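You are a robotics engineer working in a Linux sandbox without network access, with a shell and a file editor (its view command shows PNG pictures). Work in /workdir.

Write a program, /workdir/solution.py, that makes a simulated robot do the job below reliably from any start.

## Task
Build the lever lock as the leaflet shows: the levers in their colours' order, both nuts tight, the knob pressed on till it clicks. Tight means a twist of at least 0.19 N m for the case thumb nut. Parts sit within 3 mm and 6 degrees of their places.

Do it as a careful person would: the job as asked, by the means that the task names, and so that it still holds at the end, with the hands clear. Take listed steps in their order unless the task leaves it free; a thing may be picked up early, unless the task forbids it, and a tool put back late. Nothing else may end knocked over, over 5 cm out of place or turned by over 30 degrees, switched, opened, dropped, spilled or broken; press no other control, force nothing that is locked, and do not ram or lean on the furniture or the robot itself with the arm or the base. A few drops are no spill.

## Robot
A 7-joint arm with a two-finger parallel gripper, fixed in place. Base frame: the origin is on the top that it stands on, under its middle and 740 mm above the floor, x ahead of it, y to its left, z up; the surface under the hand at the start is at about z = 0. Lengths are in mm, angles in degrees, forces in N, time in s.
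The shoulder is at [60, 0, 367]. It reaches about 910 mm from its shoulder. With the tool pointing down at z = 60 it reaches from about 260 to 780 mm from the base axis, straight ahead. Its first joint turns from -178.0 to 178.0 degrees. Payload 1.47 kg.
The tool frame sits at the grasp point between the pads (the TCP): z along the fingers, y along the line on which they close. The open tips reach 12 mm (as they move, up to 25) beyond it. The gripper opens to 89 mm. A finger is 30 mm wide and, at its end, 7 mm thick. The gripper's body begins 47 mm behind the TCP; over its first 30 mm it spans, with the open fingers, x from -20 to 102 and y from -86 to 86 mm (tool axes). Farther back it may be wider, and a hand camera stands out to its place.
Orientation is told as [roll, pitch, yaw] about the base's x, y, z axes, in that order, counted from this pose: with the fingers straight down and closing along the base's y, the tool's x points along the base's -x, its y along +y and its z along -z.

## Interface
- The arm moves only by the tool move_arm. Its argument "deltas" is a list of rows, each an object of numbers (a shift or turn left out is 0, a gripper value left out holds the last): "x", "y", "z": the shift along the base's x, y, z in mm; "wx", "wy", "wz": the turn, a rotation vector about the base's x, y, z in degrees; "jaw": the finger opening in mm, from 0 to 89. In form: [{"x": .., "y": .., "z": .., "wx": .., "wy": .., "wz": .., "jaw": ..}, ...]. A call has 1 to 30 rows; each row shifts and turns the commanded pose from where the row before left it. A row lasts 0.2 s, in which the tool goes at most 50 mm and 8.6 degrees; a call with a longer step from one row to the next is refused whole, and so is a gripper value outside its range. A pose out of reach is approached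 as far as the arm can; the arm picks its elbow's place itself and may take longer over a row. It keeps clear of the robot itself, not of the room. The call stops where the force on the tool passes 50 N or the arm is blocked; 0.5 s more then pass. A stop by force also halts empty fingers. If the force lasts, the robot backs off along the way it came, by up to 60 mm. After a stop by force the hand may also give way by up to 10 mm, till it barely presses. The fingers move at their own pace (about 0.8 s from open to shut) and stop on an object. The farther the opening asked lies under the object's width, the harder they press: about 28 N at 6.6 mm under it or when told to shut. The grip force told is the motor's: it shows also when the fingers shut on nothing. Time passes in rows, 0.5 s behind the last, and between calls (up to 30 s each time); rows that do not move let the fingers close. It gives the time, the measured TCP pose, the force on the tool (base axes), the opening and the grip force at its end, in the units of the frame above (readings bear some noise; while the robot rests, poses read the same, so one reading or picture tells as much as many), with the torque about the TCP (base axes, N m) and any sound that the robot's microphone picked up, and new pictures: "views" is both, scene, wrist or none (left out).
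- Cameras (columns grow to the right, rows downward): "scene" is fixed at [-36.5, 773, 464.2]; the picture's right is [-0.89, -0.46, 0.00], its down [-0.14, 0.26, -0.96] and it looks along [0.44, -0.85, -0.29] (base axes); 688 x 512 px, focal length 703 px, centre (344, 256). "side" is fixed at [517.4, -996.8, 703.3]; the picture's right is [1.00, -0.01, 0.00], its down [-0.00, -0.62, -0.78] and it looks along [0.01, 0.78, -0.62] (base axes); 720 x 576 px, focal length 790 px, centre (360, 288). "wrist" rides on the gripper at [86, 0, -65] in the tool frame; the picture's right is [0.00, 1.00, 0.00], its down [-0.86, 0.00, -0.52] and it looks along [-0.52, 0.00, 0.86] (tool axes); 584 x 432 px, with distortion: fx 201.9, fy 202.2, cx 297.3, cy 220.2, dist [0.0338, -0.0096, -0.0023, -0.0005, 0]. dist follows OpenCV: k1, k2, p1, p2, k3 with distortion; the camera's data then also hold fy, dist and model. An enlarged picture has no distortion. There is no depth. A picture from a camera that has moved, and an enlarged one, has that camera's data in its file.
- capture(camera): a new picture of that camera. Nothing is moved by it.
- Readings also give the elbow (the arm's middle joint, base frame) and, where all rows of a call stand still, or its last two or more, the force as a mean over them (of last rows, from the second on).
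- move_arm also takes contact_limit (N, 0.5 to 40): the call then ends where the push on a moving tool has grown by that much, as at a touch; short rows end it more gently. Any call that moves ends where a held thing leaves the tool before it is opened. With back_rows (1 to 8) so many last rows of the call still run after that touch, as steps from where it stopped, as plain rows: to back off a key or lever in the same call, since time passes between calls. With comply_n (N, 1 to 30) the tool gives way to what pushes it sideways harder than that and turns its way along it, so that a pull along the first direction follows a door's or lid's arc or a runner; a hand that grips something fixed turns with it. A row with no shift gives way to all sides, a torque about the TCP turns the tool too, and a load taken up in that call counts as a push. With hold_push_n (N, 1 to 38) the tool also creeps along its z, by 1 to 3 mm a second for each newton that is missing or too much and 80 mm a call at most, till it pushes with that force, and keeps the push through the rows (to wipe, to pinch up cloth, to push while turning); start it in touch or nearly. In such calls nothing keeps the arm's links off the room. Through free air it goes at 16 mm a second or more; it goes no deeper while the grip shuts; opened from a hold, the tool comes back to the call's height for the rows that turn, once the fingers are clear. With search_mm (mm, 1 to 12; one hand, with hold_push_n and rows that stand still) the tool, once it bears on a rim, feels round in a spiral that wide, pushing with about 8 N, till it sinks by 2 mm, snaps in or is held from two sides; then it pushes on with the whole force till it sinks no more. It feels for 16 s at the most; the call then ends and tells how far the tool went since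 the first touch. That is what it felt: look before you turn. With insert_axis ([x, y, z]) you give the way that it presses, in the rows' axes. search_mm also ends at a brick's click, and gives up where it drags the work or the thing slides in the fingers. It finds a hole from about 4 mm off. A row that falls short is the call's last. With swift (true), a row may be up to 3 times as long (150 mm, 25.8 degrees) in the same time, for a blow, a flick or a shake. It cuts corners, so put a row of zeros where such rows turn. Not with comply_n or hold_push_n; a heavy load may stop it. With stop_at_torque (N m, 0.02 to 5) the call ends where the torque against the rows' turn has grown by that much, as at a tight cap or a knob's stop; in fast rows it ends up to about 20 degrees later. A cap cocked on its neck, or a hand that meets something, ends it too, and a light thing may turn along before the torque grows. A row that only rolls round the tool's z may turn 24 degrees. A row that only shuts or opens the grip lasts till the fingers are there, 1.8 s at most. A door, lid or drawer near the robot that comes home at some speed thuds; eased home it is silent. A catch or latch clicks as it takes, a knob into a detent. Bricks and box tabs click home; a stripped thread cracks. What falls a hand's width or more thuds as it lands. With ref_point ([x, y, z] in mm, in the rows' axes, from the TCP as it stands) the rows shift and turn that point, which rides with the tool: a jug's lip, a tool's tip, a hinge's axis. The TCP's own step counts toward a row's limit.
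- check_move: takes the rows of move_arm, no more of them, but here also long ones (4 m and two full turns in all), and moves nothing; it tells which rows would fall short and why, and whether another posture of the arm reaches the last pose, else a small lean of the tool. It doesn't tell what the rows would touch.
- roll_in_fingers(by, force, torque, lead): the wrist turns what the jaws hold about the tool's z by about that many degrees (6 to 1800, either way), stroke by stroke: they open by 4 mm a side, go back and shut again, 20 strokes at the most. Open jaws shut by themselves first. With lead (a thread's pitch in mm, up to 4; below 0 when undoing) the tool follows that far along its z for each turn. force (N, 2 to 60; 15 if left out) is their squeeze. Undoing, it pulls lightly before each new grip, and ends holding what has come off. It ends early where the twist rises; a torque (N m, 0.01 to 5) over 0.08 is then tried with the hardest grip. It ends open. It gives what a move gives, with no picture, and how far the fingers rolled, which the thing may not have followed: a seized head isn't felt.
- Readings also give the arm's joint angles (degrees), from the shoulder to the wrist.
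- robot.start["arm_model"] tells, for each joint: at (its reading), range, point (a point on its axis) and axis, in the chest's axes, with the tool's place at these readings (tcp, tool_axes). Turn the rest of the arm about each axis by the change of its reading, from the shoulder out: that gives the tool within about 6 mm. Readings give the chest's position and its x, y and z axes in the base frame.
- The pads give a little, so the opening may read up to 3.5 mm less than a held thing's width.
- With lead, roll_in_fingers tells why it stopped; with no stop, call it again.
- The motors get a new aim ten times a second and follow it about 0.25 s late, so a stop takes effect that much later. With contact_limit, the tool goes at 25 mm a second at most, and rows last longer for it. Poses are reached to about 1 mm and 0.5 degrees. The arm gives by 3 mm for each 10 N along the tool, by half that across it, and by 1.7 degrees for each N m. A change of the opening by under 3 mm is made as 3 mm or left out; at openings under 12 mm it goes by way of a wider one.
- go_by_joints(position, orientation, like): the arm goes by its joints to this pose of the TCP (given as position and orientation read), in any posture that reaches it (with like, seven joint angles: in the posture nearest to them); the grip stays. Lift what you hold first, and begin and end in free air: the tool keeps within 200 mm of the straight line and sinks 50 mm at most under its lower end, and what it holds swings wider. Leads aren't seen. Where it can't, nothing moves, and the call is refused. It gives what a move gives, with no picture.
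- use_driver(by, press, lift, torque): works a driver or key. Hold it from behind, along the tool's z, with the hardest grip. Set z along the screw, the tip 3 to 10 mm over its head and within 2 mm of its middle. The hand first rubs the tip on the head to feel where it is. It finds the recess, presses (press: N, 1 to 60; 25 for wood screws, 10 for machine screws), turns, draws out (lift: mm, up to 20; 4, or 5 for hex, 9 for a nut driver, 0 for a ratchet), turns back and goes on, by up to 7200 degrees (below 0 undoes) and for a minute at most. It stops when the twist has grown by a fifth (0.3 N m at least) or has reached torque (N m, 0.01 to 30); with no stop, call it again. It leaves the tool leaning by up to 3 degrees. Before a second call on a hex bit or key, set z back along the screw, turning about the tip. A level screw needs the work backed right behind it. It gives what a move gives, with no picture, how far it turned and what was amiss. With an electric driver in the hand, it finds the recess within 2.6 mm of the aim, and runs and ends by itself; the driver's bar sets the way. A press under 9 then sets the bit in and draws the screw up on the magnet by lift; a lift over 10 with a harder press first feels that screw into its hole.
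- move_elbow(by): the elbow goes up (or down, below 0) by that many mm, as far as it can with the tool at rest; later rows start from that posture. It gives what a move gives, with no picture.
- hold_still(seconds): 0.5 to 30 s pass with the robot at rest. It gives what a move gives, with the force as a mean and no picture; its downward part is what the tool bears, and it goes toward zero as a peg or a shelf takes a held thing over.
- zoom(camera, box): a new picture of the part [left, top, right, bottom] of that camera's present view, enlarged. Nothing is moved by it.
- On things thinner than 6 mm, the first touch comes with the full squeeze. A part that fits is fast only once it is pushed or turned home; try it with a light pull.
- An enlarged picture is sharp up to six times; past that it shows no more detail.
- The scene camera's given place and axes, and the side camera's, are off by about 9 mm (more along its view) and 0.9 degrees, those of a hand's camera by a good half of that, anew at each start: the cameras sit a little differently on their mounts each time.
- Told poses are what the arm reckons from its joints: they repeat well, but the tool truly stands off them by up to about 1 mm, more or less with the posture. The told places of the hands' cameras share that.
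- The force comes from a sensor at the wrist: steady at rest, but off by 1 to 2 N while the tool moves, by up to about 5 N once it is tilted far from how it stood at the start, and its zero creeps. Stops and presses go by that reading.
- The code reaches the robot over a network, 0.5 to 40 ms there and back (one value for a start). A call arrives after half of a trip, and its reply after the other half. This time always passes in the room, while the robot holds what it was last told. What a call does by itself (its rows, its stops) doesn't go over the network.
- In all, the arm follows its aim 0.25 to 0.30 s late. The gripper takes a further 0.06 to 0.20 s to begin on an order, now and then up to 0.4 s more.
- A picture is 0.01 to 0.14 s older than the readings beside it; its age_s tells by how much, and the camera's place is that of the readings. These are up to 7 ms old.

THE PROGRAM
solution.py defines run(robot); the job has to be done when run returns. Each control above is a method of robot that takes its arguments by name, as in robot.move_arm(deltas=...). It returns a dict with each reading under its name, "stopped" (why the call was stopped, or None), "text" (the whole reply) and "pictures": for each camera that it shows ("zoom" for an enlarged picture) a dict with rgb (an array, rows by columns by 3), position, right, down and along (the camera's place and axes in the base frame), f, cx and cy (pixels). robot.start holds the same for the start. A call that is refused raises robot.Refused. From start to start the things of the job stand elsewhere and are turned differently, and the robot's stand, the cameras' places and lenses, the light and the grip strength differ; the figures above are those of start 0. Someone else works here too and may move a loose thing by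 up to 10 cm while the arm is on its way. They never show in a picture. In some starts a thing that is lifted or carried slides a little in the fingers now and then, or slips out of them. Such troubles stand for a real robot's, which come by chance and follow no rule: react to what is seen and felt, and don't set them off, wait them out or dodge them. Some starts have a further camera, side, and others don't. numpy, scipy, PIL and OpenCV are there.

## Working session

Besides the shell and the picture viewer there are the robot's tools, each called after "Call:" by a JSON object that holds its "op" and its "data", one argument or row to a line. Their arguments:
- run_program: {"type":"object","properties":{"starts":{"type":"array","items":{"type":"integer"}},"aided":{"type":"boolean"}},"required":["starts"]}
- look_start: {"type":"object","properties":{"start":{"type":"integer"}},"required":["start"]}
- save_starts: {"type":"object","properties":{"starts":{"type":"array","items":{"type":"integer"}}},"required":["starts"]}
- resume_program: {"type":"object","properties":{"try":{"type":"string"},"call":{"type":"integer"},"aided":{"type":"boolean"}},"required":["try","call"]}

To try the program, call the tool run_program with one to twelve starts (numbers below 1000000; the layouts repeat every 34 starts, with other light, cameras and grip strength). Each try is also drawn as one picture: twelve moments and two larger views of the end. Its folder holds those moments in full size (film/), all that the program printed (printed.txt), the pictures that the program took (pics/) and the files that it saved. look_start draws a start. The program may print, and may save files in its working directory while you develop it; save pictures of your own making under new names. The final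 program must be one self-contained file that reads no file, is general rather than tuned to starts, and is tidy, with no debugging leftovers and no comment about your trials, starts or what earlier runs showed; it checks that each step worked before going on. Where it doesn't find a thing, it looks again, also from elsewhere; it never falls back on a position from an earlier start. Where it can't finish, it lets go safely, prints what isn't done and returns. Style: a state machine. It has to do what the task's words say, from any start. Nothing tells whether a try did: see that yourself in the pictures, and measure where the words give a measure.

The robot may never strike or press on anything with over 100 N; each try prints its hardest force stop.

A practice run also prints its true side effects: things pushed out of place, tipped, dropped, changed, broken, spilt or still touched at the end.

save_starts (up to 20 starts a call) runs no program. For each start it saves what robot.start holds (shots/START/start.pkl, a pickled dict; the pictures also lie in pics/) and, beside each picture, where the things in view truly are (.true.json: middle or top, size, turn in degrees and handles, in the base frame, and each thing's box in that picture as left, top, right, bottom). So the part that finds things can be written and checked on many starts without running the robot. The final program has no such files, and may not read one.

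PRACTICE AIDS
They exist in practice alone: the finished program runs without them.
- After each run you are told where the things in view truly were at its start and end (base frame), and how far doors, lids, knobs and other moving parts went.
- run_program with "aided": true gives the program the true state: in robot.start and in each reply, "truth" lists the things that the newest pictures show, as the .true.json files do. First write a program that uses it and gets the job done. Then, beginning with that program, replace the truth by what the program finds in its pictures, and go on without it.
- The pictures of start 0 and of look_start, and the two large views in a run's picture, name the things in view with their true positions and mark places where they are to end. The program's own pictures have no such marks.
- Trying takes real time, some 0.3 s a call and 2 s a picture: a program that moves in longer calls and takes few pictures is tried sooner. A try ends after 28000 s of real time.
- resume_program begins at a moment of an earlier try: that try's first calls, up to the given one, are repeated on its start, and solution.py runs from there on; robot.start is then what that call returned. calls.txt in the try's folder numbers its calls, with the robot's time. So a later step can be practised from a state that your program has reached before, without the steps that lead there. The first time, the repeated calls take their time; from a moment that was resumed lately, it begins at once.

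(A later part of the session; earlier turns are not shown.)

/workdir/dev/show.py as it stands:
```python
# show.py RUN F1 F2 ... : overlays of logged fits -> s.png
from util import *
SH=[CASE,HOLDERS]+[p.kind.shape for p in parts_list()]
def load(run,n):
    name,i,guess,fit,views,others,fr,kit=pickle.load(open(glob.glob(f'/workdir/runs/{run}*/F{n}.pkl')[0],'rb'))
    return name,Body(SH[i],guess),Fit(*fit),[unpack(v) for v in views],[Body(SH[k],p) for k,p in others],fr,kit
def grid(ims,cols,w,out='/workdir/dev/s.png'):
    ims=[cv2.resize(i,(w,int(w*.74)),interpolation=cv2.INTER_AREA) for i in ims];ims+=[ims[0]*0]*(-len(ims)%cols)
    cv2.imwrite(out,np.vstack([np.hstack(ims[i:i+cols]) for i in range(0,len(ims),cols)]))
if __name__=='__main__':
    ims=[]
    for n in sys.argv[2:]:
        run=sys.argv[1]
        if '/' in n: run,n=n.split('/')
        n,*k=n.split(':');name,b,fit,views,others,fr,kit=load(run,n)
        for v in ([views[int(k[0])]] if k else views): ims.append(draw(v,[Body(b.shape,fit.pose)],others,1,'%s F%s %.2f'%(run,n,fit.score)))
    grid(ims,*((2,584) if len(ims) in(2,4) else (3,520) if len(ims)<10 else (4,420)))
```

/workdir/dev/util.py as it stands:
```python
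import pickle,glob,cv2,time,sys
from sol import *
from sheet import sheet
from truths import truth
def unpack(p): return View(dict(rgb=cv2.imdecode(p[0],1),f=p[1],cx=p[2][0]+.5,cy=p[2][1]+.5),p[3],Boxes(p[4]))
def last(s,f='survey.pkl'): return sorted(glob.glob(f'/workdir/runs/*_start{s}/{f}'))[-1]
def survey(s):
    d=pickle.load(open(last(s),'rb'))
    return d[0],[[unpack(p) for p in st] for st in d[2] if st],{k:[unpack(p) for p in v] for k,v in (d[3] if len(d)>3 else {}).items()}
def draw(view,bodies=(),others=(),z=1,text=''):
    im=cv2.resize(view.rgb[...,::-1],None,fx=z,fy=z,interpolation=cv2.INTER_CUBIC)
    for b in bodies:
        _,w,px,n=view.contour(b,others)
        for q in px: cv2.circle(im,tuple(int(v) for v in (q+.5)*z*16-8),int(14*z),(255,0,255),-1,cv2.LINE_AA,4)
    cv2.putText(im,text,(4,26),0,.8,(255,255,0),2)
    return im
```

```bash
cd /workdir; dev/D 037_start55 yellow 24 | grep -v sight; echo; dev/D 037_start50 white 16| grep -v sight; grep -h "plan TABLE" runs/037*/log.txt | grep w28 | cut -c1-130; grep -h "true.*lever" runs/037*/log.txt | awk '$NF>5' | cut -c1-70
```

```text
  DROP yellow lever row 5
!! FAILURE the yellow lever slipped
  true yellow lock lever [-170.0 -45.0 16.0] tilt 15
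  F17 yellow lever 0.62 seen 535 [0.7 -0.1 -0.0 0.7 -0.2 0.2] at [-169.8 -45.5 16.9] tilt 165.0
  plan seat cost 4.3 w28/39 tip [42.0 0.0 3.3] pick r351 roll 30 lean 16,0  end r511 roll 29 lean 4,8 tilt 0
!! FAILURE the fingers did not close on the yellow lever
  true yellow lock lever [-170.0 -43.0 16.0] tilt 16
  F18 yellow lever 0.66 seen 533 [-0.6 2.0 -0.1 1.1 0.4 -1.4] at [-170.5 -43.9 16.8] tilt 16.1
  plan TABLE cost 12.1 w67/74 tip [24.2 4.7 -1.8] pick r342 roll -81 lean -14,2  end r534 roll -74 lean -8,0 tilt 22
!! FAILURE the fingers did not close on the yellow lever
  true yellow lock lever [-162.0 -61.0 13.0] tilt 0
  F19 yellow lever 0.59 seen 467 [9.0 -18.1 -3.6 143.5 -82.5 -11.4] at [-162.0 -61.6 13.2] tilt 180.0
  plan seat cost 4.3 w28/39 tip [36.0 0.0 4.7] pick r329 roll 101 lean 19,-3  end r510 roll 29 lean 9,17 tilt 0
  F20 hand yellow lever 0.65 seen 191 [0.0 -0.2 0.0 -0.0 -0.1 0.2] at [-163.0 -62.1 31.3] tilt 0.2
  F21 hand yellow lever 0.66 seen 189 [0.2 -0.1 -0.0 -0.0 0.0 -0.1] at [5.2 -23.6 74.0] tilt 0.2
  F22 hand yellow lever 0.66 seen 188 [-0.0 0.1 -0.1 0.0 0.1 -0.1] at [4.9 -23.8 71.4] tilt 0.2
  true yellow lock lever [6.0 -23.0 42.0] tilt 0
  F23 seat yellow lever 0.60 seen 195 [0.4 -0.1 0.1 0.0 0.1 0.1] at [5.4 -24.1 41.6] tilt 0.0
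  F24 green lever 0.61 seen 542 [-0.3 -0.1 0.5 180.0 -0.0 -0.0] at [-250.9 -5.4 21.1] tilt 180.0
  F25 green lever 0.62 seen 546 [-0.6 -0.5 0.3 180.0 0.5 -0.1] at [-251.0 110.6 20.8] tilt 179.9
  plan seat cost 2.4 w28/39 tip [48.0 0.0 -3.0] pick r429 roll 63 lean 0,0  end r513 roll 28 lean 0,0 tilt 0
  F26 hand green lever 0.63 seen 203 [0.0 -0.3 0.1 0.1 0.3 -0.4] at [-251.3 109.7 35.1] tilt 0.2
  DROP green lever row 8

  DROP white lever row 4
!! FAILURE the white lever slipped
  true white lock lever [-213.0 1.0 19.0] tilt 11
  F46 white lever 0.61 seen 535 [0.6 -0.7 -0.9 -0.4 0.4 0.0] at [-212.5 2.1 19.0] tilt 10.8
  plan seat cost 3.1 w28/39 tip [45.0 0.0 0.5] pick r291 roll 50 lean 7,7  end r444 roll 26 lean 0,0 tilt 0
!! FAILURE the fingers did not close on the white lever
  true white lock lever [-194.0 -83.0 13.0] tilt 0
  F47 white lever 0.62 seen 154 [1.0 -1.0 0.1 -0.1 -0.2 -1.5] at [46.7 -120.0 40.9] tilt 0.2
  F48 white lever 0.56 seen 298 [0.4 -0.7 -0.3 -0.3 -0.1 -1.3] at [111.5 -119.5 53.0] tilt 0.3
  F49 white lever 0.02 seen 537 [-1.2 -20.7 -6.4 8.7 -8.3 85.1] at [-213.2 -18.6 12.8] tilt 0.0
  F50 white lever 0.62 seen 502 [1.0 -0.6 0.0 -0.0 0.0 0.2] at [-193.3 -81.7 12.1] tilt 0.0
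  plan seat cost 4.5 w28/39 tip [36.0 0.0 3.2] pick r229 roll 84 lean 9,1  end r440 roll 27 lean 4,8 tilt 0
  F51 hand white lever 0.67 seen 196 [0.9 -0.8 0.7 -0.1 3.7 -0.8] at [-192.5 -81.7 31.5] tilt 3.4
  F52 hand white lever 0.67 seen 196 [0.2 -0.1 0.1 0.0 -0.0 0.0] at [5.6 -24.0 72.9] tilt 0.2
  plan TABLE cost 17.4 w28/34 tip [54.0 0.0 5.8] pick r335 roll -18 lean 6,-18  end r556 roll 50 lean -15,-12 tilt 0
  true red lock lever [-127.0 50.0 19.0] tilt 11
  true yellow lock lever [-116.0 -26.0 25.0] tilt 10
  true blue lock lever [-180.0 -88.0 15.0] tilt 13
  true white lock lever [-213.0 1.0 19.0] tilt 11
  true red lock lever [-108.0 28.0 23.0] tilt 19
  true white lock lever [-88.0 -4.0 41.0] tilt 58
  true red lock lever [-194.0 50.0 17.0] tilt 8
  true yellow lock lever [-170.0 -45.0 16.0] tilt 15
  true yellow lock lever [-170.0 -43.0 16.0] tilt 16
  true green lock lever [-121.0 71.0 21.0] tilt 15
  true blue lock lever [-194.0 -93.0 16.0] tilt 7
  true red lock lever [-157.0 46.0 21.0] tilt 15
  true red lock lever [-89.0 25.0 40.0] tilt 57
  true red lock lever [-88.0 28.0 41.0] tilt 57
  true red lock lever [-89.0 29.0 41.0] tilt 57
  true yellow lock lever [-123.0 -26.0 18.0] tilt 9
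  true white lock lever [-205.0 7.0 18.0] tilt 9
  true yellow lock lever [-118.0 -47.0 22.0] tilt 16
  true white lock lever [-152.0 5.0 18.0] tilt 24
  true white lock lever [74.0 -290.0 14.0] tilt 90
  true red lock lever [-133.0 36.0 20.0] tilt 12
  true yellow lock lever [-198.0 -59.0 17.0] tilt 8
  true green lock lever [-195.0 99.0 17.0] tilt 8
```

```bash
cd /workdir; (dev/L 037_start55 262 266; dev/L 037_start55 331 335;  dev/L 037_start50 506 510) | grep "^#\|^plan" | cut -c1-150; python3 dev/show.py 037_start55 17:0 18:1 037_start50/46:0 037_start50/46:1
```

```text
#262 t300 n16 d[20.1 -31.7 -21.6] -> [-169.6 -32.1 100.4] F[-0.4 -0.1 -0.1] M[0.01 -0.05 0.0] w89.0 j[44 12 -41 153 23 20 120] 
plan seat cost 4.3 w28/39 tip [42.0 0.0 3.3] pick r351 roll 30 lean 16,0  end r511 roll 29 lean 4,8 tilt 0
#265 t306 n19 d[-1.8 -32.7 -9.9] -> [-147.8 -56.5 89.9] F[0.1 0.0 0.1] M[0.01 0.02 0.0] w38.4 j[5 13 -15 149 49 27 -19] 
plan TABLE cost 12.1 w67/74 tip [24.2 4.7 -1.8] pick r342 roll -81 lean -14,2  end r534 roll -74 lean -8,0 tilt 22
#333 t360 n30 d[-5.6 2.3 -13.8] -> [-174.5 -33.9 86.8] F[0.2 -0.1 0.0] M[0.0 0.04 -0.01] w74.2 j[-10 13 12 149 -41 27 -40] 
#334 t361 n2 d[0.0 0.0 0.0] -> [-174.5 -33.9 86.9] F[0.5 0.0 -0.1] M[-0.03 0.08 -0.02] w74.2 
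#506 t628 n16 d[26.9 -26.5 -21.6] -> [-216.1 16.4 103.4] F[0.3 0.2 -0.7] M[-0.03 0.06 0.01] w88.8 j[10 -1 2 166 0 15 137] 
plan seat cost 3.1 w28/39 tip [45.0 0.0 0.5] pick r291 roll 50 lean 7,7  end r444 roll 26 lean 0,0 tilt 0
#509 t633 n16 d[9.8 -28.9 -17.1] -> [-188.1 3.3 86.5] F[0.3 0.1 -0.8] M[0.01 0.07 0.04] w38.4 j[0 7 4 158 17 24 32] 
```

```bash
cd /workdir; wc -l src/*.py; ls dev; ls
```

```text
   155 src/a_head.py
   267 src/b_solids.py
   222 src/c_models.py
   161 src/d_vision.py
   239 src/e_arm.py
    56 src/f_world.py
   268 src/g_find.py
   314 src/h_plan.py
   185 src/i_work.py
   442 src/j_job.py
  2309 total
D
E
I
J
L
S
a_.py
ba.py
base0.py
build.py
e1.py
e2.py
e3.py
e4.py
ed.py
f1.py
f2.py
f3.py
f4.py
f5.py
f6.py
f7.py
f8.py
f9.py
fd2.py
fd3.py
fitdims.py
he_006_start17.npy
he_007_start22.npy
l1.py
m1.py
m2.py
meas.py
o1.txt
o2.txt
off.py
p1.py
p2.py
p3.py
p4.py
p5.py
p6.py
p7.py
pl.py
pl2.py
s.png
s2.png
shapes_p.py
sheet.py
show.py
sol.py
t2.py
t3.py
t4.py
t_drop.py
t_exp.py
t_flip.py
t_log.py
t_nut.py
t_shelf.py
t_stop.py
t_survey.py
tags.py
truths.py
util.py
w0.pkl
w10.pkl
w13.pkl
w14.pkl
dev
pics
runs
shots
solution.py
src
start0
```

```bash
cd /workdir; cat src/a_head.py src/b_solids.py src/c_models.py
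```

```text
"""Builds the lever lock.

The cameras are calibrated on the lock case, the parts are found by fitting solid models to the edges in
the pictures, and a state machine carries each part to its seat: look, plan, pick, check the hold, insert,
check the seat. Lengths are in mm, angles in degrees, poses are 4 x 4 matrices in the base frame.
"""
from collections import Counter, namedtuple
from dataclasses import dataclass
from functools import cached_property, lru_cache
from itertools import islice

import cv2
import numpy as np
from scipy.ndimage import maximum_filter1d
from scipy.optimize import least_squares, linear_sum_assignment
from scipy.spatial import ConvexHull, KDTree
from scipy.spatial.transform import Rotation

# ---------------------------------------------------------------------------------------------- geometry

EX, EY, EZ = np.eye(3)


def norm(v):
    return np.linalg.norm(v, axis=-1)


def unit(v):
    v = np.asarray(v, float)
    return v / np.maximum(norm(v), 1e-9)[..., None]


def rigid(rotation=np.eye(3), place=(0, 0, 0)):
    pose = np.eye(4)
    pose[:3, :3], pose[:3, 3] = rotation, place
    return pose


def shift(x=0.0, y=0.0, z=0.0):
    return rigid(place=(x, y, z))


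def raised(pose, height):
    return shift(z=height) @ pose


def turn(x=0.0, y=0.0, z=0.0):
    """The turn by a rotation vector."""
    return rigid(cv2.Rodrigues(np.radians([x, y, z]))[0])


def rotation_vector(pose):
    return np.degrees(Rotation.from_matrix(pose[:3, :3]).as_rotvec())


def inverse(pose):
    return rigid(pose[:3, :3].T, -pose[:3, :3].T @ pose[:3, 3])


def apply(pose, points):
    return np.asarray(points, float) @ pose[:3, :3].T + pose[:3, 3]


def undo(pose, points):
    return (np.asarray(points, float) - pose[:3, 3]) @ pose[:3, :3]


def nudged(pose, step, pivot=None):
    """The pose after a step (shift, rotation vector) about a pivot, by default its own origin."""
    pivot = pose[:3, 3] if pivot is None else pivot
    return shift(*(pivot + step[:3])) @ turn(*step[3:]) @ shift(*-pivot) @ pose


def step_between(a, b, point=(0, 0, 0)):
    """The shift of a body's point and the rotation vector that lead from pose a to pose b."""
    return np.r_[apply(b, point) - apply(a, point), rotation_vector(b @ inverse(a))]


def angle_between(a, b):
    return np.degrees(np.arccos(np.clip(np.sum(unit(a) * unit(b), axis=-1), -1, 1)))


def aligning(a, b):
    """The least turn that takes direction a to direction b."""
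    return turn(*unit(np.cross(a, b)) * angle_between(a, b))


def heading(v):
    return np.degrees(np.arctan2(v[1], v[0]))


def wrapped(angle):
    return (angle + 180) % 360 - 180


def lattice(*axes):
    return np.stack(np.meshgrid(*axes, indexing="ij"), -1).reshape(-1, len(axes))


def span(low, high, step):
    return np.linspace(low, high, int(np.ceil((high - low) / step - 1e-6)) + 1)


def arc(x, y, radius, start=0, end=360):
    angles = np.radians(span(start, end, 10 if end > start else -10))[:36]
    return list(zip(x + radius * np.cos(angles), y + radius * np.sin(angles)))


def rectangle(x0, x1, y0, y1, radius=0):
    if not radius:
        return [(x0, y0), (x1, y0), (x1, y1), (x0, y1)]
    corners = rectangle(x0 + radius, x1 - radius, y0 + radius, y1 - radius)
    return [p for (x, y), a in zip(corners, (180, 270, 0, 90)) for p in arc(x, y, radius, a, a + 90)]


class Boxes:
    """A set of oriented boxes, each given by a pose and its limits (x0, x1, y0, y1, z0, z1)."""

    def __init__(self, items):
        self.items = list(items)
        limits = np.array([lim for _, lim in self.items], float).reshape(-1, 3, 2)
        self.half = np.abs(limits[..., 1] - limits[..., 0]) / 2
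        self.poses = np.array([pose @ shift(*mid) for (pose, _), mid in zip(self.items, limits.mean(2))])

    def __add__(self, other):
        return Boxes(self.items + other.items)

    def moved(self, by):
        return Boxes((by @ pose, limits) for pose, limits in self.items)

    def local(self, points):
        return (points[None] - self.poses[:, None, :3, 3]) @ self.poses[:, :3, :3]

    def gaps(self, points):
        """Each box's distance from the nearest of the points; below zero where one lies inside."""
        if not len(points):
            return np.full(len(self.half), 99.0)
        out = np.abs(self.local(points)) - self.half[:, None]
        return (norm(np.maximum(out, 0)) + np.minimum(out.max(2), 0)).min(1)

    def hide(self, points, eye):
        near, far = slab(self.local(points), self.local(eye[None]), self.half[:, None])
        return (far > near).any(0)

    def fillings(self):
        """Points spread through each box."""
        return [apply(pose, lattice(*(span(-h, h, 15) for h in half))) for pose, half in zip(self.poses, self.half)]


def slab(start, end, half):
    """The share of the way from start to end at which it enters and leaves a box around the origin."""
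    way = end - start
    way = np.where(np.abs(way) < 1e-9, 1e-9, way)
    a, b = (-half - start) / way, (half - start) / way
    return np.maximum(np.minimum(a, b).max(-1), 0), np.minimum(np.maximum(a, b).min(-1), 1)


# ------------------------------------------------------------------------------------------ solid models

SAMPLE = 1.5        # spacing of the points on a model's edges and faces
CREASE = 28         # faces that meet at a larger angle show an edge


def walk(loop, closed=True, step=SAMPLE):
    """Evenly spaced points along a polygon, with its direction there."""
    loop = np.array(list(loop) + list(loop[:1]) * closed, float)
    run = np.r_[0, np.cumsum(norm(np.diff(loop, axis=0)))]
    count = max(3, round(run[-1] / step))
    at = (np.arange(count) + 0.5) * run[-1] / count
    points = np.c_[np.interp(at, run, loop[:, 0]), np.interp(at, run, loop[:, 1])]
    return points, unit(np.diff(loop, axis=0))[np.searchsorted(run, at) - 1]


def lift(points, z=0.0):
    return np.c_[points, np.broadcast_to(z, len(points))]


def edge_rows(point, along, face, other_face, sharp):
    rows = np.broadcast_arrays(point, along, face, other_face, np.full((len(point), 1), float(sharp)))
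    return np.hstack(rows)[:, :13]


class Section:
    """A flat region, with the depth of any point inside it."""

    def __init__(self, loops):
        self.low = np.min(loops[0], axis=0) - 1
        size = np.max(loops[0], axis=0) + 1 - self.low
        self.cell = max(0.1, size.max() / 900)
        mask = np.zeros(np.ceil(size / self.cell).astype(int)[::-1], np.uint8)
        cv2.fillPoly(mask, [np.int32((np.array(loop) - self.low) / self.cell) for loop in loops], 1)
        self.map = np.float16(cv2.distanceTransform(mask, cv2.DIST_L2, 3).T * self.cell)

    def depth(self, points):
        cell = np.clip(((points - self.low) / self.cell).astype(int), 0, np.array(self.map.shape) - 1)
        return self.map[cell[:, 0], cell[:, 1]]


class Prism:
    """An outline with holes, drawn out along the z of a frame. A solid with trust 0 only hides and blocks."""

    def __init__(self, outline, z0, z1, holes=(), frame=np.eye(4), trust=1.0):
        self.loops, self.z0, self.z1, self.frame, self.trust = [outline, *holes], z0, z1, frame, trust
        self.rims = np.zeros((0, 6))
        rows = []
        for number, loop in enumerate(self.loops):
            loop = np.array(loop, float)
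            if (cv2.contourArea(np.float32(loop), True) > 0) != (number == 0):
                loop = loop[::-1]
            points, along = walk(loop)
            for z, cap in ((z0, -EZ), (z1, EZ)):
                rows.append(edge_rows(lift(points, z), lift(along), np.cross(lift(along), EZ), cap, True))
            walls = np.cross(unit(lift(np.roll(loop, -1, 0) - loop)), EZ)
            heights = walk([(z0, 0), (z1, 0)], False)[0][:, 0]
            for corner, a, b in zip(loop, walls, np.roll(walls, 1, 0)):
                points = lift(np.tile(corner, (len(heights), 1)), heights)
                rows.append(edge_rows(points, EZ, a, b, angle_between(a, b) > CREASE))
        rows = np.vstack(rows)
        self.edges = np.c_[apply(frame, rows[:, :3]),
                           (rows[:, 3:12].reshape(-1, 3, 3) @ frame[:3, :3].T).reshape(-1, 9), rows[:, 12]]

    @cached_property
    def section(self):
        return Section(self.loops)

    def depth(self, points):
        p = undo(self.frame, points)
        return np.minimum(self.section.depth(p[:, :2]), np.minimum(p[:, 2] - self.z0, self.z1 - p[:, 2]))

    def skin(self, step):
        low, high = np.min(self.loops[0], axis=0), np.max(self.loops[0], axis=0)
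        cap = lattice(span(low[0], high[0], step), span(low[1], high[1], step))
        cap = cap[self.section.depth(cap) > 0.3]
        wall = np.vstack([np.vstack([walk(loop, step=step)[0], loop]) for loop in self.loops])
        layers = [lift(wall, z) for z in span(self.z0, self.z1, step)]
        return apply(self.frame, np.vstack(layers + [lift(cap, self.z0), lift(cap, self.z1)]))


class Lathe:
    """A profile of (radius, z), from the bottom out, up and in again, turned about an upright axis."""

    def __init__(self, profile, x=0.0, y=0.0, trust=1.0):
        self.profile, self.axis, self.trust = np.array(profile, float), np.array([x, y, 0]), trust
        points, along = walk(self.profile)
        self.rims = np.c_[np.tile((x, y), (len(points), 1)), points, along[:, 1], -along[:, 0]]
        self.rims = self.rims[(points[:, 0] > 0.5) & (np.abs(along[:, 1]) > 0.05)]
        sides = unit(np.roll(self.profile, -1, 0) - self.profile) @ [[0, -1], [1, 0]]
        rows = [np.zeros((0, 13))]
        for (radius, z), a, b in zip(self.profile, sides, np.roll(sides, 1, 0)):
            if radius > 0:
                out = self.spokes(radius)
                rows.append(edge_rows(self.axis + out * radius + EZ * z, np.cross(EZ, out), out * a[0] + EZ * a[1],
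                                      out * b[0] + EZ * b[1], angle_between(a, b) > CREASE))
        self.edges = np.vstack(rows)

    @staticmethod
    def spokes(radius, step=SAMPLE):
        angles = np.linspace(0, 2 * np.pi, max(12, round(2 * np.pi * radius / step)), endpoint=False)
        return lift(np.c_[np.cos(angles), np.sin(angles)])

    @cached_property
    def section(self):
        return Section([np.c_[np.where(self.profile[:, 0] > 0, self.profile[:, 0], -2), self.profile[:, 1]]])

    def depth(self, points):
        return self.section.depth(np.c_[norm((points - self.axis)[:, :2]), points[:, 2]])

    def skin(self, step):
        rings = np.vstack([walk(self.profile, step=step)[0], self.profile])
        return np.vstack([self.axis + self.spokes(r, step) * r + EZ * z for r, z in rings if r > 0.2])


def block(x0, x1, y0, y1, z0, z1, trust=1.0):
    return Prism(rectangle(x0, x1, y0, y1), z0, z1, trust=trust)


def pin(x, y, radius, z0, z1, tip, taper):
    return Lathe([(0, z0), (radius, z0), (radius, z1 - taper), (tip, z1), (0, z1)], x, y)


def tube(x, y, inner, outer, z0, z1):
    return Lathe([(inner, z0), (outer, z0), (outer, z1), (inner, z1)], x, y)


class Shape:
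    """A rigid body made of solids. It tells which of its edges a camera sees and what it hides."""

    def __init__(self, *solids, clear=(), cell=0.5):
        self.solids, self.opaque, self.cell = (*solids, *clear), solids, cell
        self.rims = np.vstack([lift(s.rims, s.trust) for s in self.solids if s.trust])

    @cached_property
    def edges(self):
        """The solids' edges, less those where two solids join flush."""
        e = np.vstack([lift(s.edges, s.trust) for s in self.solids if s.trust])
        a, b = e[:, 6:9], e[:, 9:12]
        beside_a, beside_b, beyond = (np.any([s.depth(e[:, :3] + 0.4 * way) > 0 for s in self.solids], 0)
                                      for way in (a - b, b - a, a + b))
        return e[(beside_a == beside_b) | beyond | (e[:, 12] == 0)]

    @cached_property
    def skin(self):
        return np.vstack([s.skin(2.0) for s in self.solids])

    @cached_property
    def fine_skin(self):
        return np.float32(np.vstack([s.skin(0.7) for s in self.solids]))

    @cached_property
    def hull(self):
        return self.skin[ConvexHull(self.skin).vertices]

    @cached_property
    def middle(self):
        return (self.hull.min(0) + self.hull.max(0)) / 2

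    @cached_property
    def half(self):
        return self.hull.max(0) - self.middle

    @cached_property
    def radius(self):
        return norm(self.hull - self.middle).max()

    @cached_property
    def core(self):
        """Voxels that lie well inside the body, its clear solids aside."""
        low = self.middle - self.half
        core = np.zeros((2 * self.half / self.cell).astype(int) + 1, bool)
        for solid in self.opaque:
            skin = solid.skin(2.0)
            first, last = ((skin.min(0) - low) / self.cell).astype(int), ((skin.max(0) - low) / self.cell).astype(int)
            last = np.minimum(last, np.array(core.shape) - 1)
            sheet = lattice(*(np.arange(first[i], last[i] + 1) for i in range(2)))
            for k in range(first[2], last[2] + 1):
                inside = solid.depth(low + (lift(sheet, k) + 0.5) * self.cell) > 0.9 * self.cell
                core[sheet[inside, 0], sheet[inside, 1], k] = True
        return core

    @cached_property
    def marrow(self):
        """Points spread evenly through the body."""
        points = self.middle + self.half * np.random.default_rng(0).uniform(-1, 1, (60000, 3))
        return points[self.holds(points)][:6000].copy()

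    @cached_property
    def balance(self):
        return self.marrow.mean(0)

    def settled(self, up):
        """The direction that ends pointing up if the body is let go on a level top with this one up."""
        ring = Lathe.spokes(1) * 0.03 + EZ
        while True:
            trials = np.vstack([up, unit(ring @ aligning(EZ, up + 1e-6 * EX)[:3, :3].T)])
            best = ((self.balance - self.hull) @ trials.T).max(0).argmin()
            if best == 0:
                return up
            up = trials[best]

    def holds(self, points):
        cells = np.floor((points - self.middle + self.half) / self.cell).astype(int)
        kept = np.clip(cells, 0, np.array(self.core.shape) - 1)
        return self.core[kept[..., 0], kept[..., 1], kept[..., 2]] & (kept == cells).all(-1)

    def hide(self, points, eye):
        near, far = slab(points - self.middle, eye - self.middle, self.half)
        hidden = np.zeros(len(points), bool)
        rays = np.flatnonzero(far > near)
        if len(rays):
            way = eye - points[rays]
            count = int(((far - near)[rays] * norm(way)).max() / (2.5 * self.cell)) + 2
            at = near[rays, None] + (far - near)[rays, None] * np.linspace(0, 1, count)
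            hidden[rays] = self.holds(points[rays, None] + at[..., None] * way[:, None]).any(1)
        return hidden

    def contour(self, eye, most=None):
        """Points on the creases and rims that face the eye, their directions and their weights."""
        e = self.edges
        ray = eye - e[:, :3]
        a, b = np.sum(ray * e[:, 6:9], 1) > 0, np.sum(ray * e[:, 9:12], 1) > 0
        e = e[(a != b) | (a & (e[:, 12] > 0))]
        points, along, weight = [e[:, :3]], [e[:, 3:6]], [e[:, 13]]
        x, y, radius, z, outward, upward, trust = self.rims.T
        off = np.maximum(np.hypot(eye[0] - x, eye[1] - y), 1e-6)
        cosine = (outward * radius + upward * (z - eye[2])) / (outward * off)
        ok = np.abs(cosine) < 1
        for side in (1, -1):
            angle = (np.arctan2(eye[1] - y, eye[0] - x) + side * np.arccos(np.clip(cosine, -1, 1)))[ok]
            out = np.c_[np.cos(angle), np.sin(angle)]
            points.append(lift(np.c_[x, y][ok] + out * radius[ok, None], z[ok]))
            along.append(unit(np.cross(lift(out * outward[ok, None], upward[ok]), eye - points[-1])))
            weight.append(trust[ok])
        points, along, weight = np.vstack(points), np.vstack(along), np.concatenate(weight)
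        weight = weight * norm(np.cross(along, unit(eye - points)))
        keep = np.flatnonzero(weight > 0.1)
        if most and len(keep) > most:
            keep = keep[np.linspace(0, len(keep) - 1, most).astype(int)]
        keep = keep[~self.hide(points[keep], eye)]
        return points[keep], along[keep], weight[keep]


class Body(namedtuple("Body", "shape pose")):
    def hide(self, points, eye):
        return self.shape.hide(undo(self.pose, points), undo(self.pose, eye))

    @property
    def middle(self):
        return apply(self.pose, self.shape.middle)

    @property
    def hull(self):
        return apply(self.pose, self.shape.hull)

    def overlap(self, other):
        """How much of one of two bodies lies inside the other, as a share."""
        if norm(self.middle - other.middle) > self.shape.radius + other.shape.radius:
            return 0.0
        return max(a.shape.holds(undo(a.pose, apply(b.pose, b.shape.marrow[:800]))).mean()
                   for a, b in ((self, other), (other, self)))

    def clashes(self, other):
        return self.overlap(other) > 0.03


# ----------------------------------------------------------------------------------------------- the kit
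# The kit's frame has its origin on the table under the middle of the case. The bolts point along its x.

MAT_TOP, BASE_TOP, FLOOR, WALL_TOP, STUD_TOP = 11.0, 29.0, 33.0, 61.0, 75.0
MAT = (-302, 336, -153, 144)
LEAFLET_FOOT, LEAFLET_LEAN = 176, 24
SHELF_FRONT, SHELF_BOTTOM = 170, 668        # the shelf on the wall behind the leaflet
PIVOT, SPINDLE_AXIS, KEY_AXIS, STUDS = (-20, -24), (-42, 34), (14, 4), ((52, 5), (-58, -30))
ON_EDGE = turn(x=90)


def keyhole(x, y, radius, slot, end):
    angle = np.degrees(np.arcsin(slot / radius))
    return arc(x, y, radius, angle - 180, 180 - angle) + [(end, y + slot), (end, y - slot)]


def case_shape():
    x, y = 71.5, 54.5
    walls = [(75, -38), (x, -38), (x, -y), (-x, -y), (-x, y), (x, y), (x, 45), (75, 45),
             (75, 58), (-75, 58), (-75, -58), (75, -58)]
    post = [(0, FLOOR), (5, FLOOR), (5, WALL_TOP), (3, WALL_TOP), (3, STUD_TOP - 2), (2, STUD_TOP), (0, STUD_TOP)]
    guides = ((-12.7, 25.8), (-12.7, 42.2), (-49.3, 14), (-34.7, 14))
    return Shape(Prism(walls, FLOOR, WALL_TOP), block(x, 75, -10, 23, FLOOR, WALL_TOP),
                 block(-75, 75, -58, 58, BASE_TOP, FLOOR, 0.3), block(-87, 119, -68.5, 68.5, MAT_TOP, BASE_TOP, 0.2),
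                 tube(*SPINDLE_AXIS, 10.5, 12.85, FLOOR, 37.8), tube(*KEY_AXIS, 9.6, 11.9, FLOOR, 36.8),
                 block(4.4, 8.9, 2.65, 5.35, FLOOR, 36.8), pin(*PIVOT, 3, FLOOR, 60.6, 1.5, 2.6),
                 *(pin(*at, 2.5, FLOOR, 45.1, 1.3, 2) for at in guides), *(Lathe(post, *at) for at in STUDS),
                 *(pin(100, side, 3, BASE_TOP, 59, 1.5, 3) for side in (-30, 30)))


def holders_shape():
    """The wooden strips and blocks that are fixed to the mat."""
    strips = [block(x - 3, x + 3, y - 10, y + 10, MAT_TOP, 19) for x in (-261, -221) for y in span(-121, 111, 58)]
    strips += [block(-164, -134, y - 3, y + 3, MAT_TOP, 18) for y in (-105, -29.5)]
    strips += [block(x - 3, x + 3, 25, 115, MAT_TOP, 19) for x in (193, 283)]
    blocks = [Prism(rectangle(34, 58, -132, -108), MAT_TOP, 31, [rectangle(41.4, 50.6, -124.6, -115.4)]),
              Prism(rectangle(89, 123, -132, -108), MAT_TOP, 31, [keyhole(111, -120, 4.3, 2.3, 96)])]
    return Shape(*strips, *blocks, cell=1.0)


def dead_bolt_shape():
    return Shape(Prism(rectangle(-62, 24, -13, 13), 0, 4, [rectangle(-51.6, -36.1, -3.6, 3.6, 1.5)]),
                 block(24, 62, -13, 13, 0, 18), pin(-4, 0, 2.5, 4, 26, 1.3, 2.5))


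def lever_shape():
    outline = arc(0, 0, 10, 100, 260) + [(20, -14)] + arc(56, -10, 4, 270, 360) + arc(56, 10, 4, 0, 90) + [(20, 14)]
    return Shape(Prism(outline, 0, 3, [arc(0, 0, 3.55), rectangle(28, 34.5, -7, 7), rectangle(40.8, 47.4, -7, 7)]))


def follower_shape():
    return Shape(Prism(arc(0, 0, 10), 0, 27, [rectangle(-4.46, 4.46, -4.46, 4.46)]),
                 block(-3.9, 3.9, -26, -9.2, 4.3, 10.8))


def curtain_shape():
    outer, inner = np.degrees(np.arcsin([2.3 / 9, 2.3 / 4.3]))
    return Shape(Prism(arc(0, 0, 9, outer - 180, 180 - outer) + arc(0, 0, 4.3, 180 - inner, inner - 180), 0, 24))


def latch_shape():
    head = [(23.2, 0), (55, 0), (55, 3.6), (44, 18), (23.2, 18)]
    return Shape(block(-55, -49, -12, 12, 0, 10), block(-49, 23.2, -5, 5, 0, 10), Prism(head, -10, 10, frame=ON_EDGE))


def keep_shape():
    outline = [(15, -58), (15, 58), (-15, 58), (-15, 48), (1.2, 48), (1.2, -41), (-15, -41), (-15, -58)]
    return Shape(Prism(outline, 0, 32, [arc(8, side, 3.5) for side in (-30, 30)]), block(-15, 1.2, -41, 48, 27, 32))


def cover_shape():
    slot = keyhole(*KEY_AXIS, 4.3, 2.3, -1)
    holes = [arc(*at, 3.5) for at in STUDS] + [arc(*SPINDLE_AXIS, 6.5)]
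    return Shape(Prism(rectangle(-10, 26, -8, 16, 10), 4, 15, [slot]),
                 clear=[Prism(rectangle(-75, 75, -58, 58), 0, 4, holes, trust=0.4)])


def nut_shape():
    return Shape(Lathe([(3.7, 0), (7.4, 0), (7.4, 3), (11.6, 3), (12.3, 3.8), (12.3, 12.2), (11.6, 13), (3.7, 13),
                        (3.4, 12.5), (3.4, 0.5)]))


def spindle_shape():
    return Shape(block(-3.9, 3.9, -3.9, 3.9, 0, 35), pin(0, 0, 5.7, 35, 59, 4.5, 3))


def knob_shape():
    under = [(23 * np.cos(a) ** 0.81, 32 - 12.6 * np.sin(a) ** 0.52) for a in np.radians(np.arange(60, 0, -7.5))]
    dome = [(23 * np.cos(a) ** 0.56, 32 + 12 * np.sin(a) ** 0.85) for a in np.radians(np.arange(0, 90, 7.5))]
    return Shape(Lathe([(6.2, 0), (14, 0), (14, 2), (9, 5), (9, 18), *under, *dome, (0, 44), (0, 24), (6.2, 24)]))


def key_shape():
    return Shape(pin(0, 0, 3.55, 0, 57, 3.55, 0.01), Prism(arc(0, 70, 14), -3, 3, [arc(0, 70, 6.5)], frame=ON_EDGE),
                 block(-13.5, -3, -1.5, 1.5, 5, 19, 0))


CASE, HOLDERS, BARE_MAT = case_shape(), holders_shape(), Shape(block(*MAT, 0, MAT_TOP), cell=4.0)


@dataclass(eq=False)
class Handle:
    """Two opposite faces for the fingers, which close along the y of one of the frames."""
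    width: float
    across: tuple               # the faces' extent along the frame's x
    up: tuple                   # and along its z
    frames: tuple = (np.eye(4),)
    depths: tuple = ()          # heights to try for the pads' lowest corner, where even steps will not do
    margin: float = 2.5         # how far inside the pads' sides a point has to lie to count as held


@dataclass(eq=False)
class Kind:
    """What is known of a sort of part before it is seen."""
    shape: Shape
    mass: float                 # in g
    handles: tuple
    rests: tuple                # the directions, in the part's frame, that may point up as it lies around
    homes: tuple = ()           # its poses in the kit's holders
    twins: tuple = (np.eye(4),)     # the turns that change nothing
    likes: tuple = ()           # the turns that change little in its looks
    drop: float = 0.0           # how far above its seat it may be let go
    play: float = 2.0           # how far it may sit turned about the tool's axis between the pads
    proud: float = 0.0          # how far above its seat it comes to rest until it is screwed or pressed home

    def nearest(self, pose, other):
        """Of the poses that are the same as this one, the one that is turned least from another."""
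        return min((pose @ twin for twin in self.twins), key=lambda same: norm(step_between(same, other)[3:]))


def leaning(*turns):
    return tuple(turn(*by)[2, :3] for by in turns)


def spins(step, end=360):
    return tuple(turn(z=angle) for angle in range(0, end, step))


def about(height, *turns):
    return tuple(shift(z=height) @ by @ shift(z=-height) for by in turns)


ROUND, FLIP, ACROSS = spins(15, 180), turn(x=180), turn(z=90)
UP, OVER, SIDES = (EZ,), (-EZ,), (EY, -EY)
DEAD_BOLT = Kind(dead_bolt_shape(), 210,
                 (Handle(26, (-60, 60), (0, 4), depths=(-2, 0.7)), Handle(26, (24, 62), (0, 18)),
                  Handle(18, (24, 62), (-13, 13), (shift(z=9) @ ON_EDGE,))),
                 UP + SIDES + leaning((0, 6), (0, -6), (0, 173)), (shift(-149, -83, 18) @ ACROSS,), drop=7)
LEVER_OVER = shift(z=3) @ FLIP
LEVER = Kind(lever_shape(), 35, (Handle(28, (42, 57), (0, 3), (np.eye(4), LEVER_OVER), (-7, -5, -3, -1.5, 0.5), 1.2),),
             UP + OVER, tuple(shift(-276, y, 19) for y in span(-121, 111, 58)), drop=7)
FOLLOWER = Kind(follower_shape(), 65, (Handle(20, (0, 0), (0, 27), ROUND),),
                UP + OVER + (-EY, unit((1, 0.25, 0)), unit((-1, 0.25, 0))), likes=about(13.5, turn(y=180)), drop=1)
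CURTAIN = Kind(curtain_shape(), 36, (Handle(18, (0, 0), (0, 24), ROUND),), UP + SIDES + (EX, -EX),
               twins=about(12, np.eye(4), FLIP), likes=spins(24)[1:], drop=1)
LATCH = Kind(latch_shape(), 150,
             (Handle(10, (-49, 23), (0, 10), depths=(0.7, 2, 4)), Handle(20, (24, 47), (0, 18)),
              Handle(18, (24, 44), (-10, 10), (shift(z=9) @ ON_EDGE,))),
             UP + SIDES + leaning((0, 186)), drop=6)
KEEP = Kind(keep_shape(), 400,
            (Handle(30, (-56, 56), (27, 32), (ACROSS,)), Handle(13.8, (-22, 22), (0, 26), (shift(8.1) @ ACROSS,)),
             Handle(32, (-22, 22), (1.2, 15), (shift(z=16) @ turn(y=90) @ ACROSS,)),
             Handle(5, (-22, 22), (-15, 0), (shift(z=29.5) @ turn(y=90) @ ACROSS,))),
            UP + OVER + (EX, -EX) + leaning((11, 0), (-11, 0), (0, 18), (0, -18)),
            likes=about(16, *(turn(y=y) @ turn(z=z) for y in (0, 90, 180, 270) for z in (0, 180)))[1:], drop=14)
COVER = Kind(cover_shape(), 120, (Handle(24, (0, 16), (4, 15), (shift(y=4),), (4.8, 6)),), UP, (shift(238, 70, 19),))
NUT = Kind(nut_shape(), 48, (Handle(24.6, (0, 0), (4, 12), ROUND),),
           UP + OVER + leaning((30, 0), (50, 0), (90, 0), (150, 0)), twins=spins(30),
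           likes=about(8, FLIP) + about(6.5, FLIP), proud=6.5)
SPINDLE = Kind(spindle_shape(), 36, (Handle(11.4, (0, 0), (37, 56), ROUND),), (EX,), (shift(46, -120, 11),),
               twins=spins(90), likes=spins(22, 88)[1:])
KNOB = Kind(knob_shape(), 330, (Handle(46, (0, 0), (29, 33), ROUND),), UP + OVER + leaning((71, 0)), twins=spins(30),
            proud=2)
KEY = Kind(key_shape(), 45, (Handle(6, (-11, 11), (59, 81)), Handle(28, (-3, 3), (68, 72), (ACROSS,))), SIDES,
           (shift(111, -120, 11),), play=0.05)
PAINTS = {"red": (0.64, 0.19, 0.17), "yellow": (0.48, 0.39, 0.13), "green": (0.21, 0.53, 0.26),
          "blue": (0.18, 0.28, 0.54), "white": (0.36, 0.33, 0.31)}      # the levers from the bottom up


@dataclass(eq=False)
class Part:
    name: str
    kind: Kind
    seat: np.ndarray            # in the kit's frame
    pose: np.ndarray = None     # where it was last known to be
    lost_at: np.ndarray = None  # the place around which to look for it while its pose is unknown
    refused: tuple = ()         # tool poses that did not serve to pick it
    releases: tuple = ()        # the ways up in which it has been put down
    fast: bool = False          # screwed or pressed home
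    done: bool = False

    @property
    def body(self):
        return Body(self.kind.shape, self.pose)

    def lose(self):
        if self.pose is not None:
            self.lost_at, self.pose = self.body.middle, None

    def near_seat(self, kit):
        return norm((self.body.middle - apply(kit @ self.seat, self.kind.shape.middle))[:2]) < 10

    def sits(self, kit):
        """Whether it is in its seat or, if it has yet to be made fast, on its way there."""
        kind = self.kind
        step = step_between(kind.nearest(kit @ self.seat, self.pose), self.pose, kind.shape.middle)
        if kind.proud:
            return norm(step[:2]) < 2.5 and -2 < step[2] < 2 + (not self.fast) * kind.proud and norm(step[3:5]) < 5
        return norm(step[:2]) < 1.6 and abs(step[2]) < 1.2 and norm(step[3:5]) < 3 and abs(step[5]) < 4.5


def parts_list():
    """The parts in the leaflet's order."""
    levers = [Part(f"{colour} lever", LEVER, shift(*PIVOT, FLOOR + 4 + 3 * i)) for i, colour in enumerate(PAINTS)]
    nuts = [Part(f"{which} nut", NUT, shift(*at, WALL_TOP + 5)) for which, at in zip(("first", "second"), STUDS)]
    return [Part("dead bolt", DEAD_BOLT, shift(27.6, PIVOT[1], FLOOR)), *levers,
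            Part("follower", FOLLOWER, shift(*SPINDLE_AXIS, FLOOR)), Part("curtain", CURTAIN, shift(*KEY_AXIS, FLOOR)),
            Part("latch bolt", LATCH, shift(33, SPINDLE_AXIS[1], FLOOR)), Part("keep", KEEP, shift(92, 0, BASE_TOP)),
            Part("cover", COVER, shift(z=WALL_TOP)), *nuts, Part("spindle", SPINDLE, shift(*SPINDLE_AXIS, FLOOR)),
            Part("knob", KNOB, shift(*SPINDLE_AXIS, FLOOR + 35)), Part("key", KEY, shift(*KEY_AXIS, FLOOR))]
```

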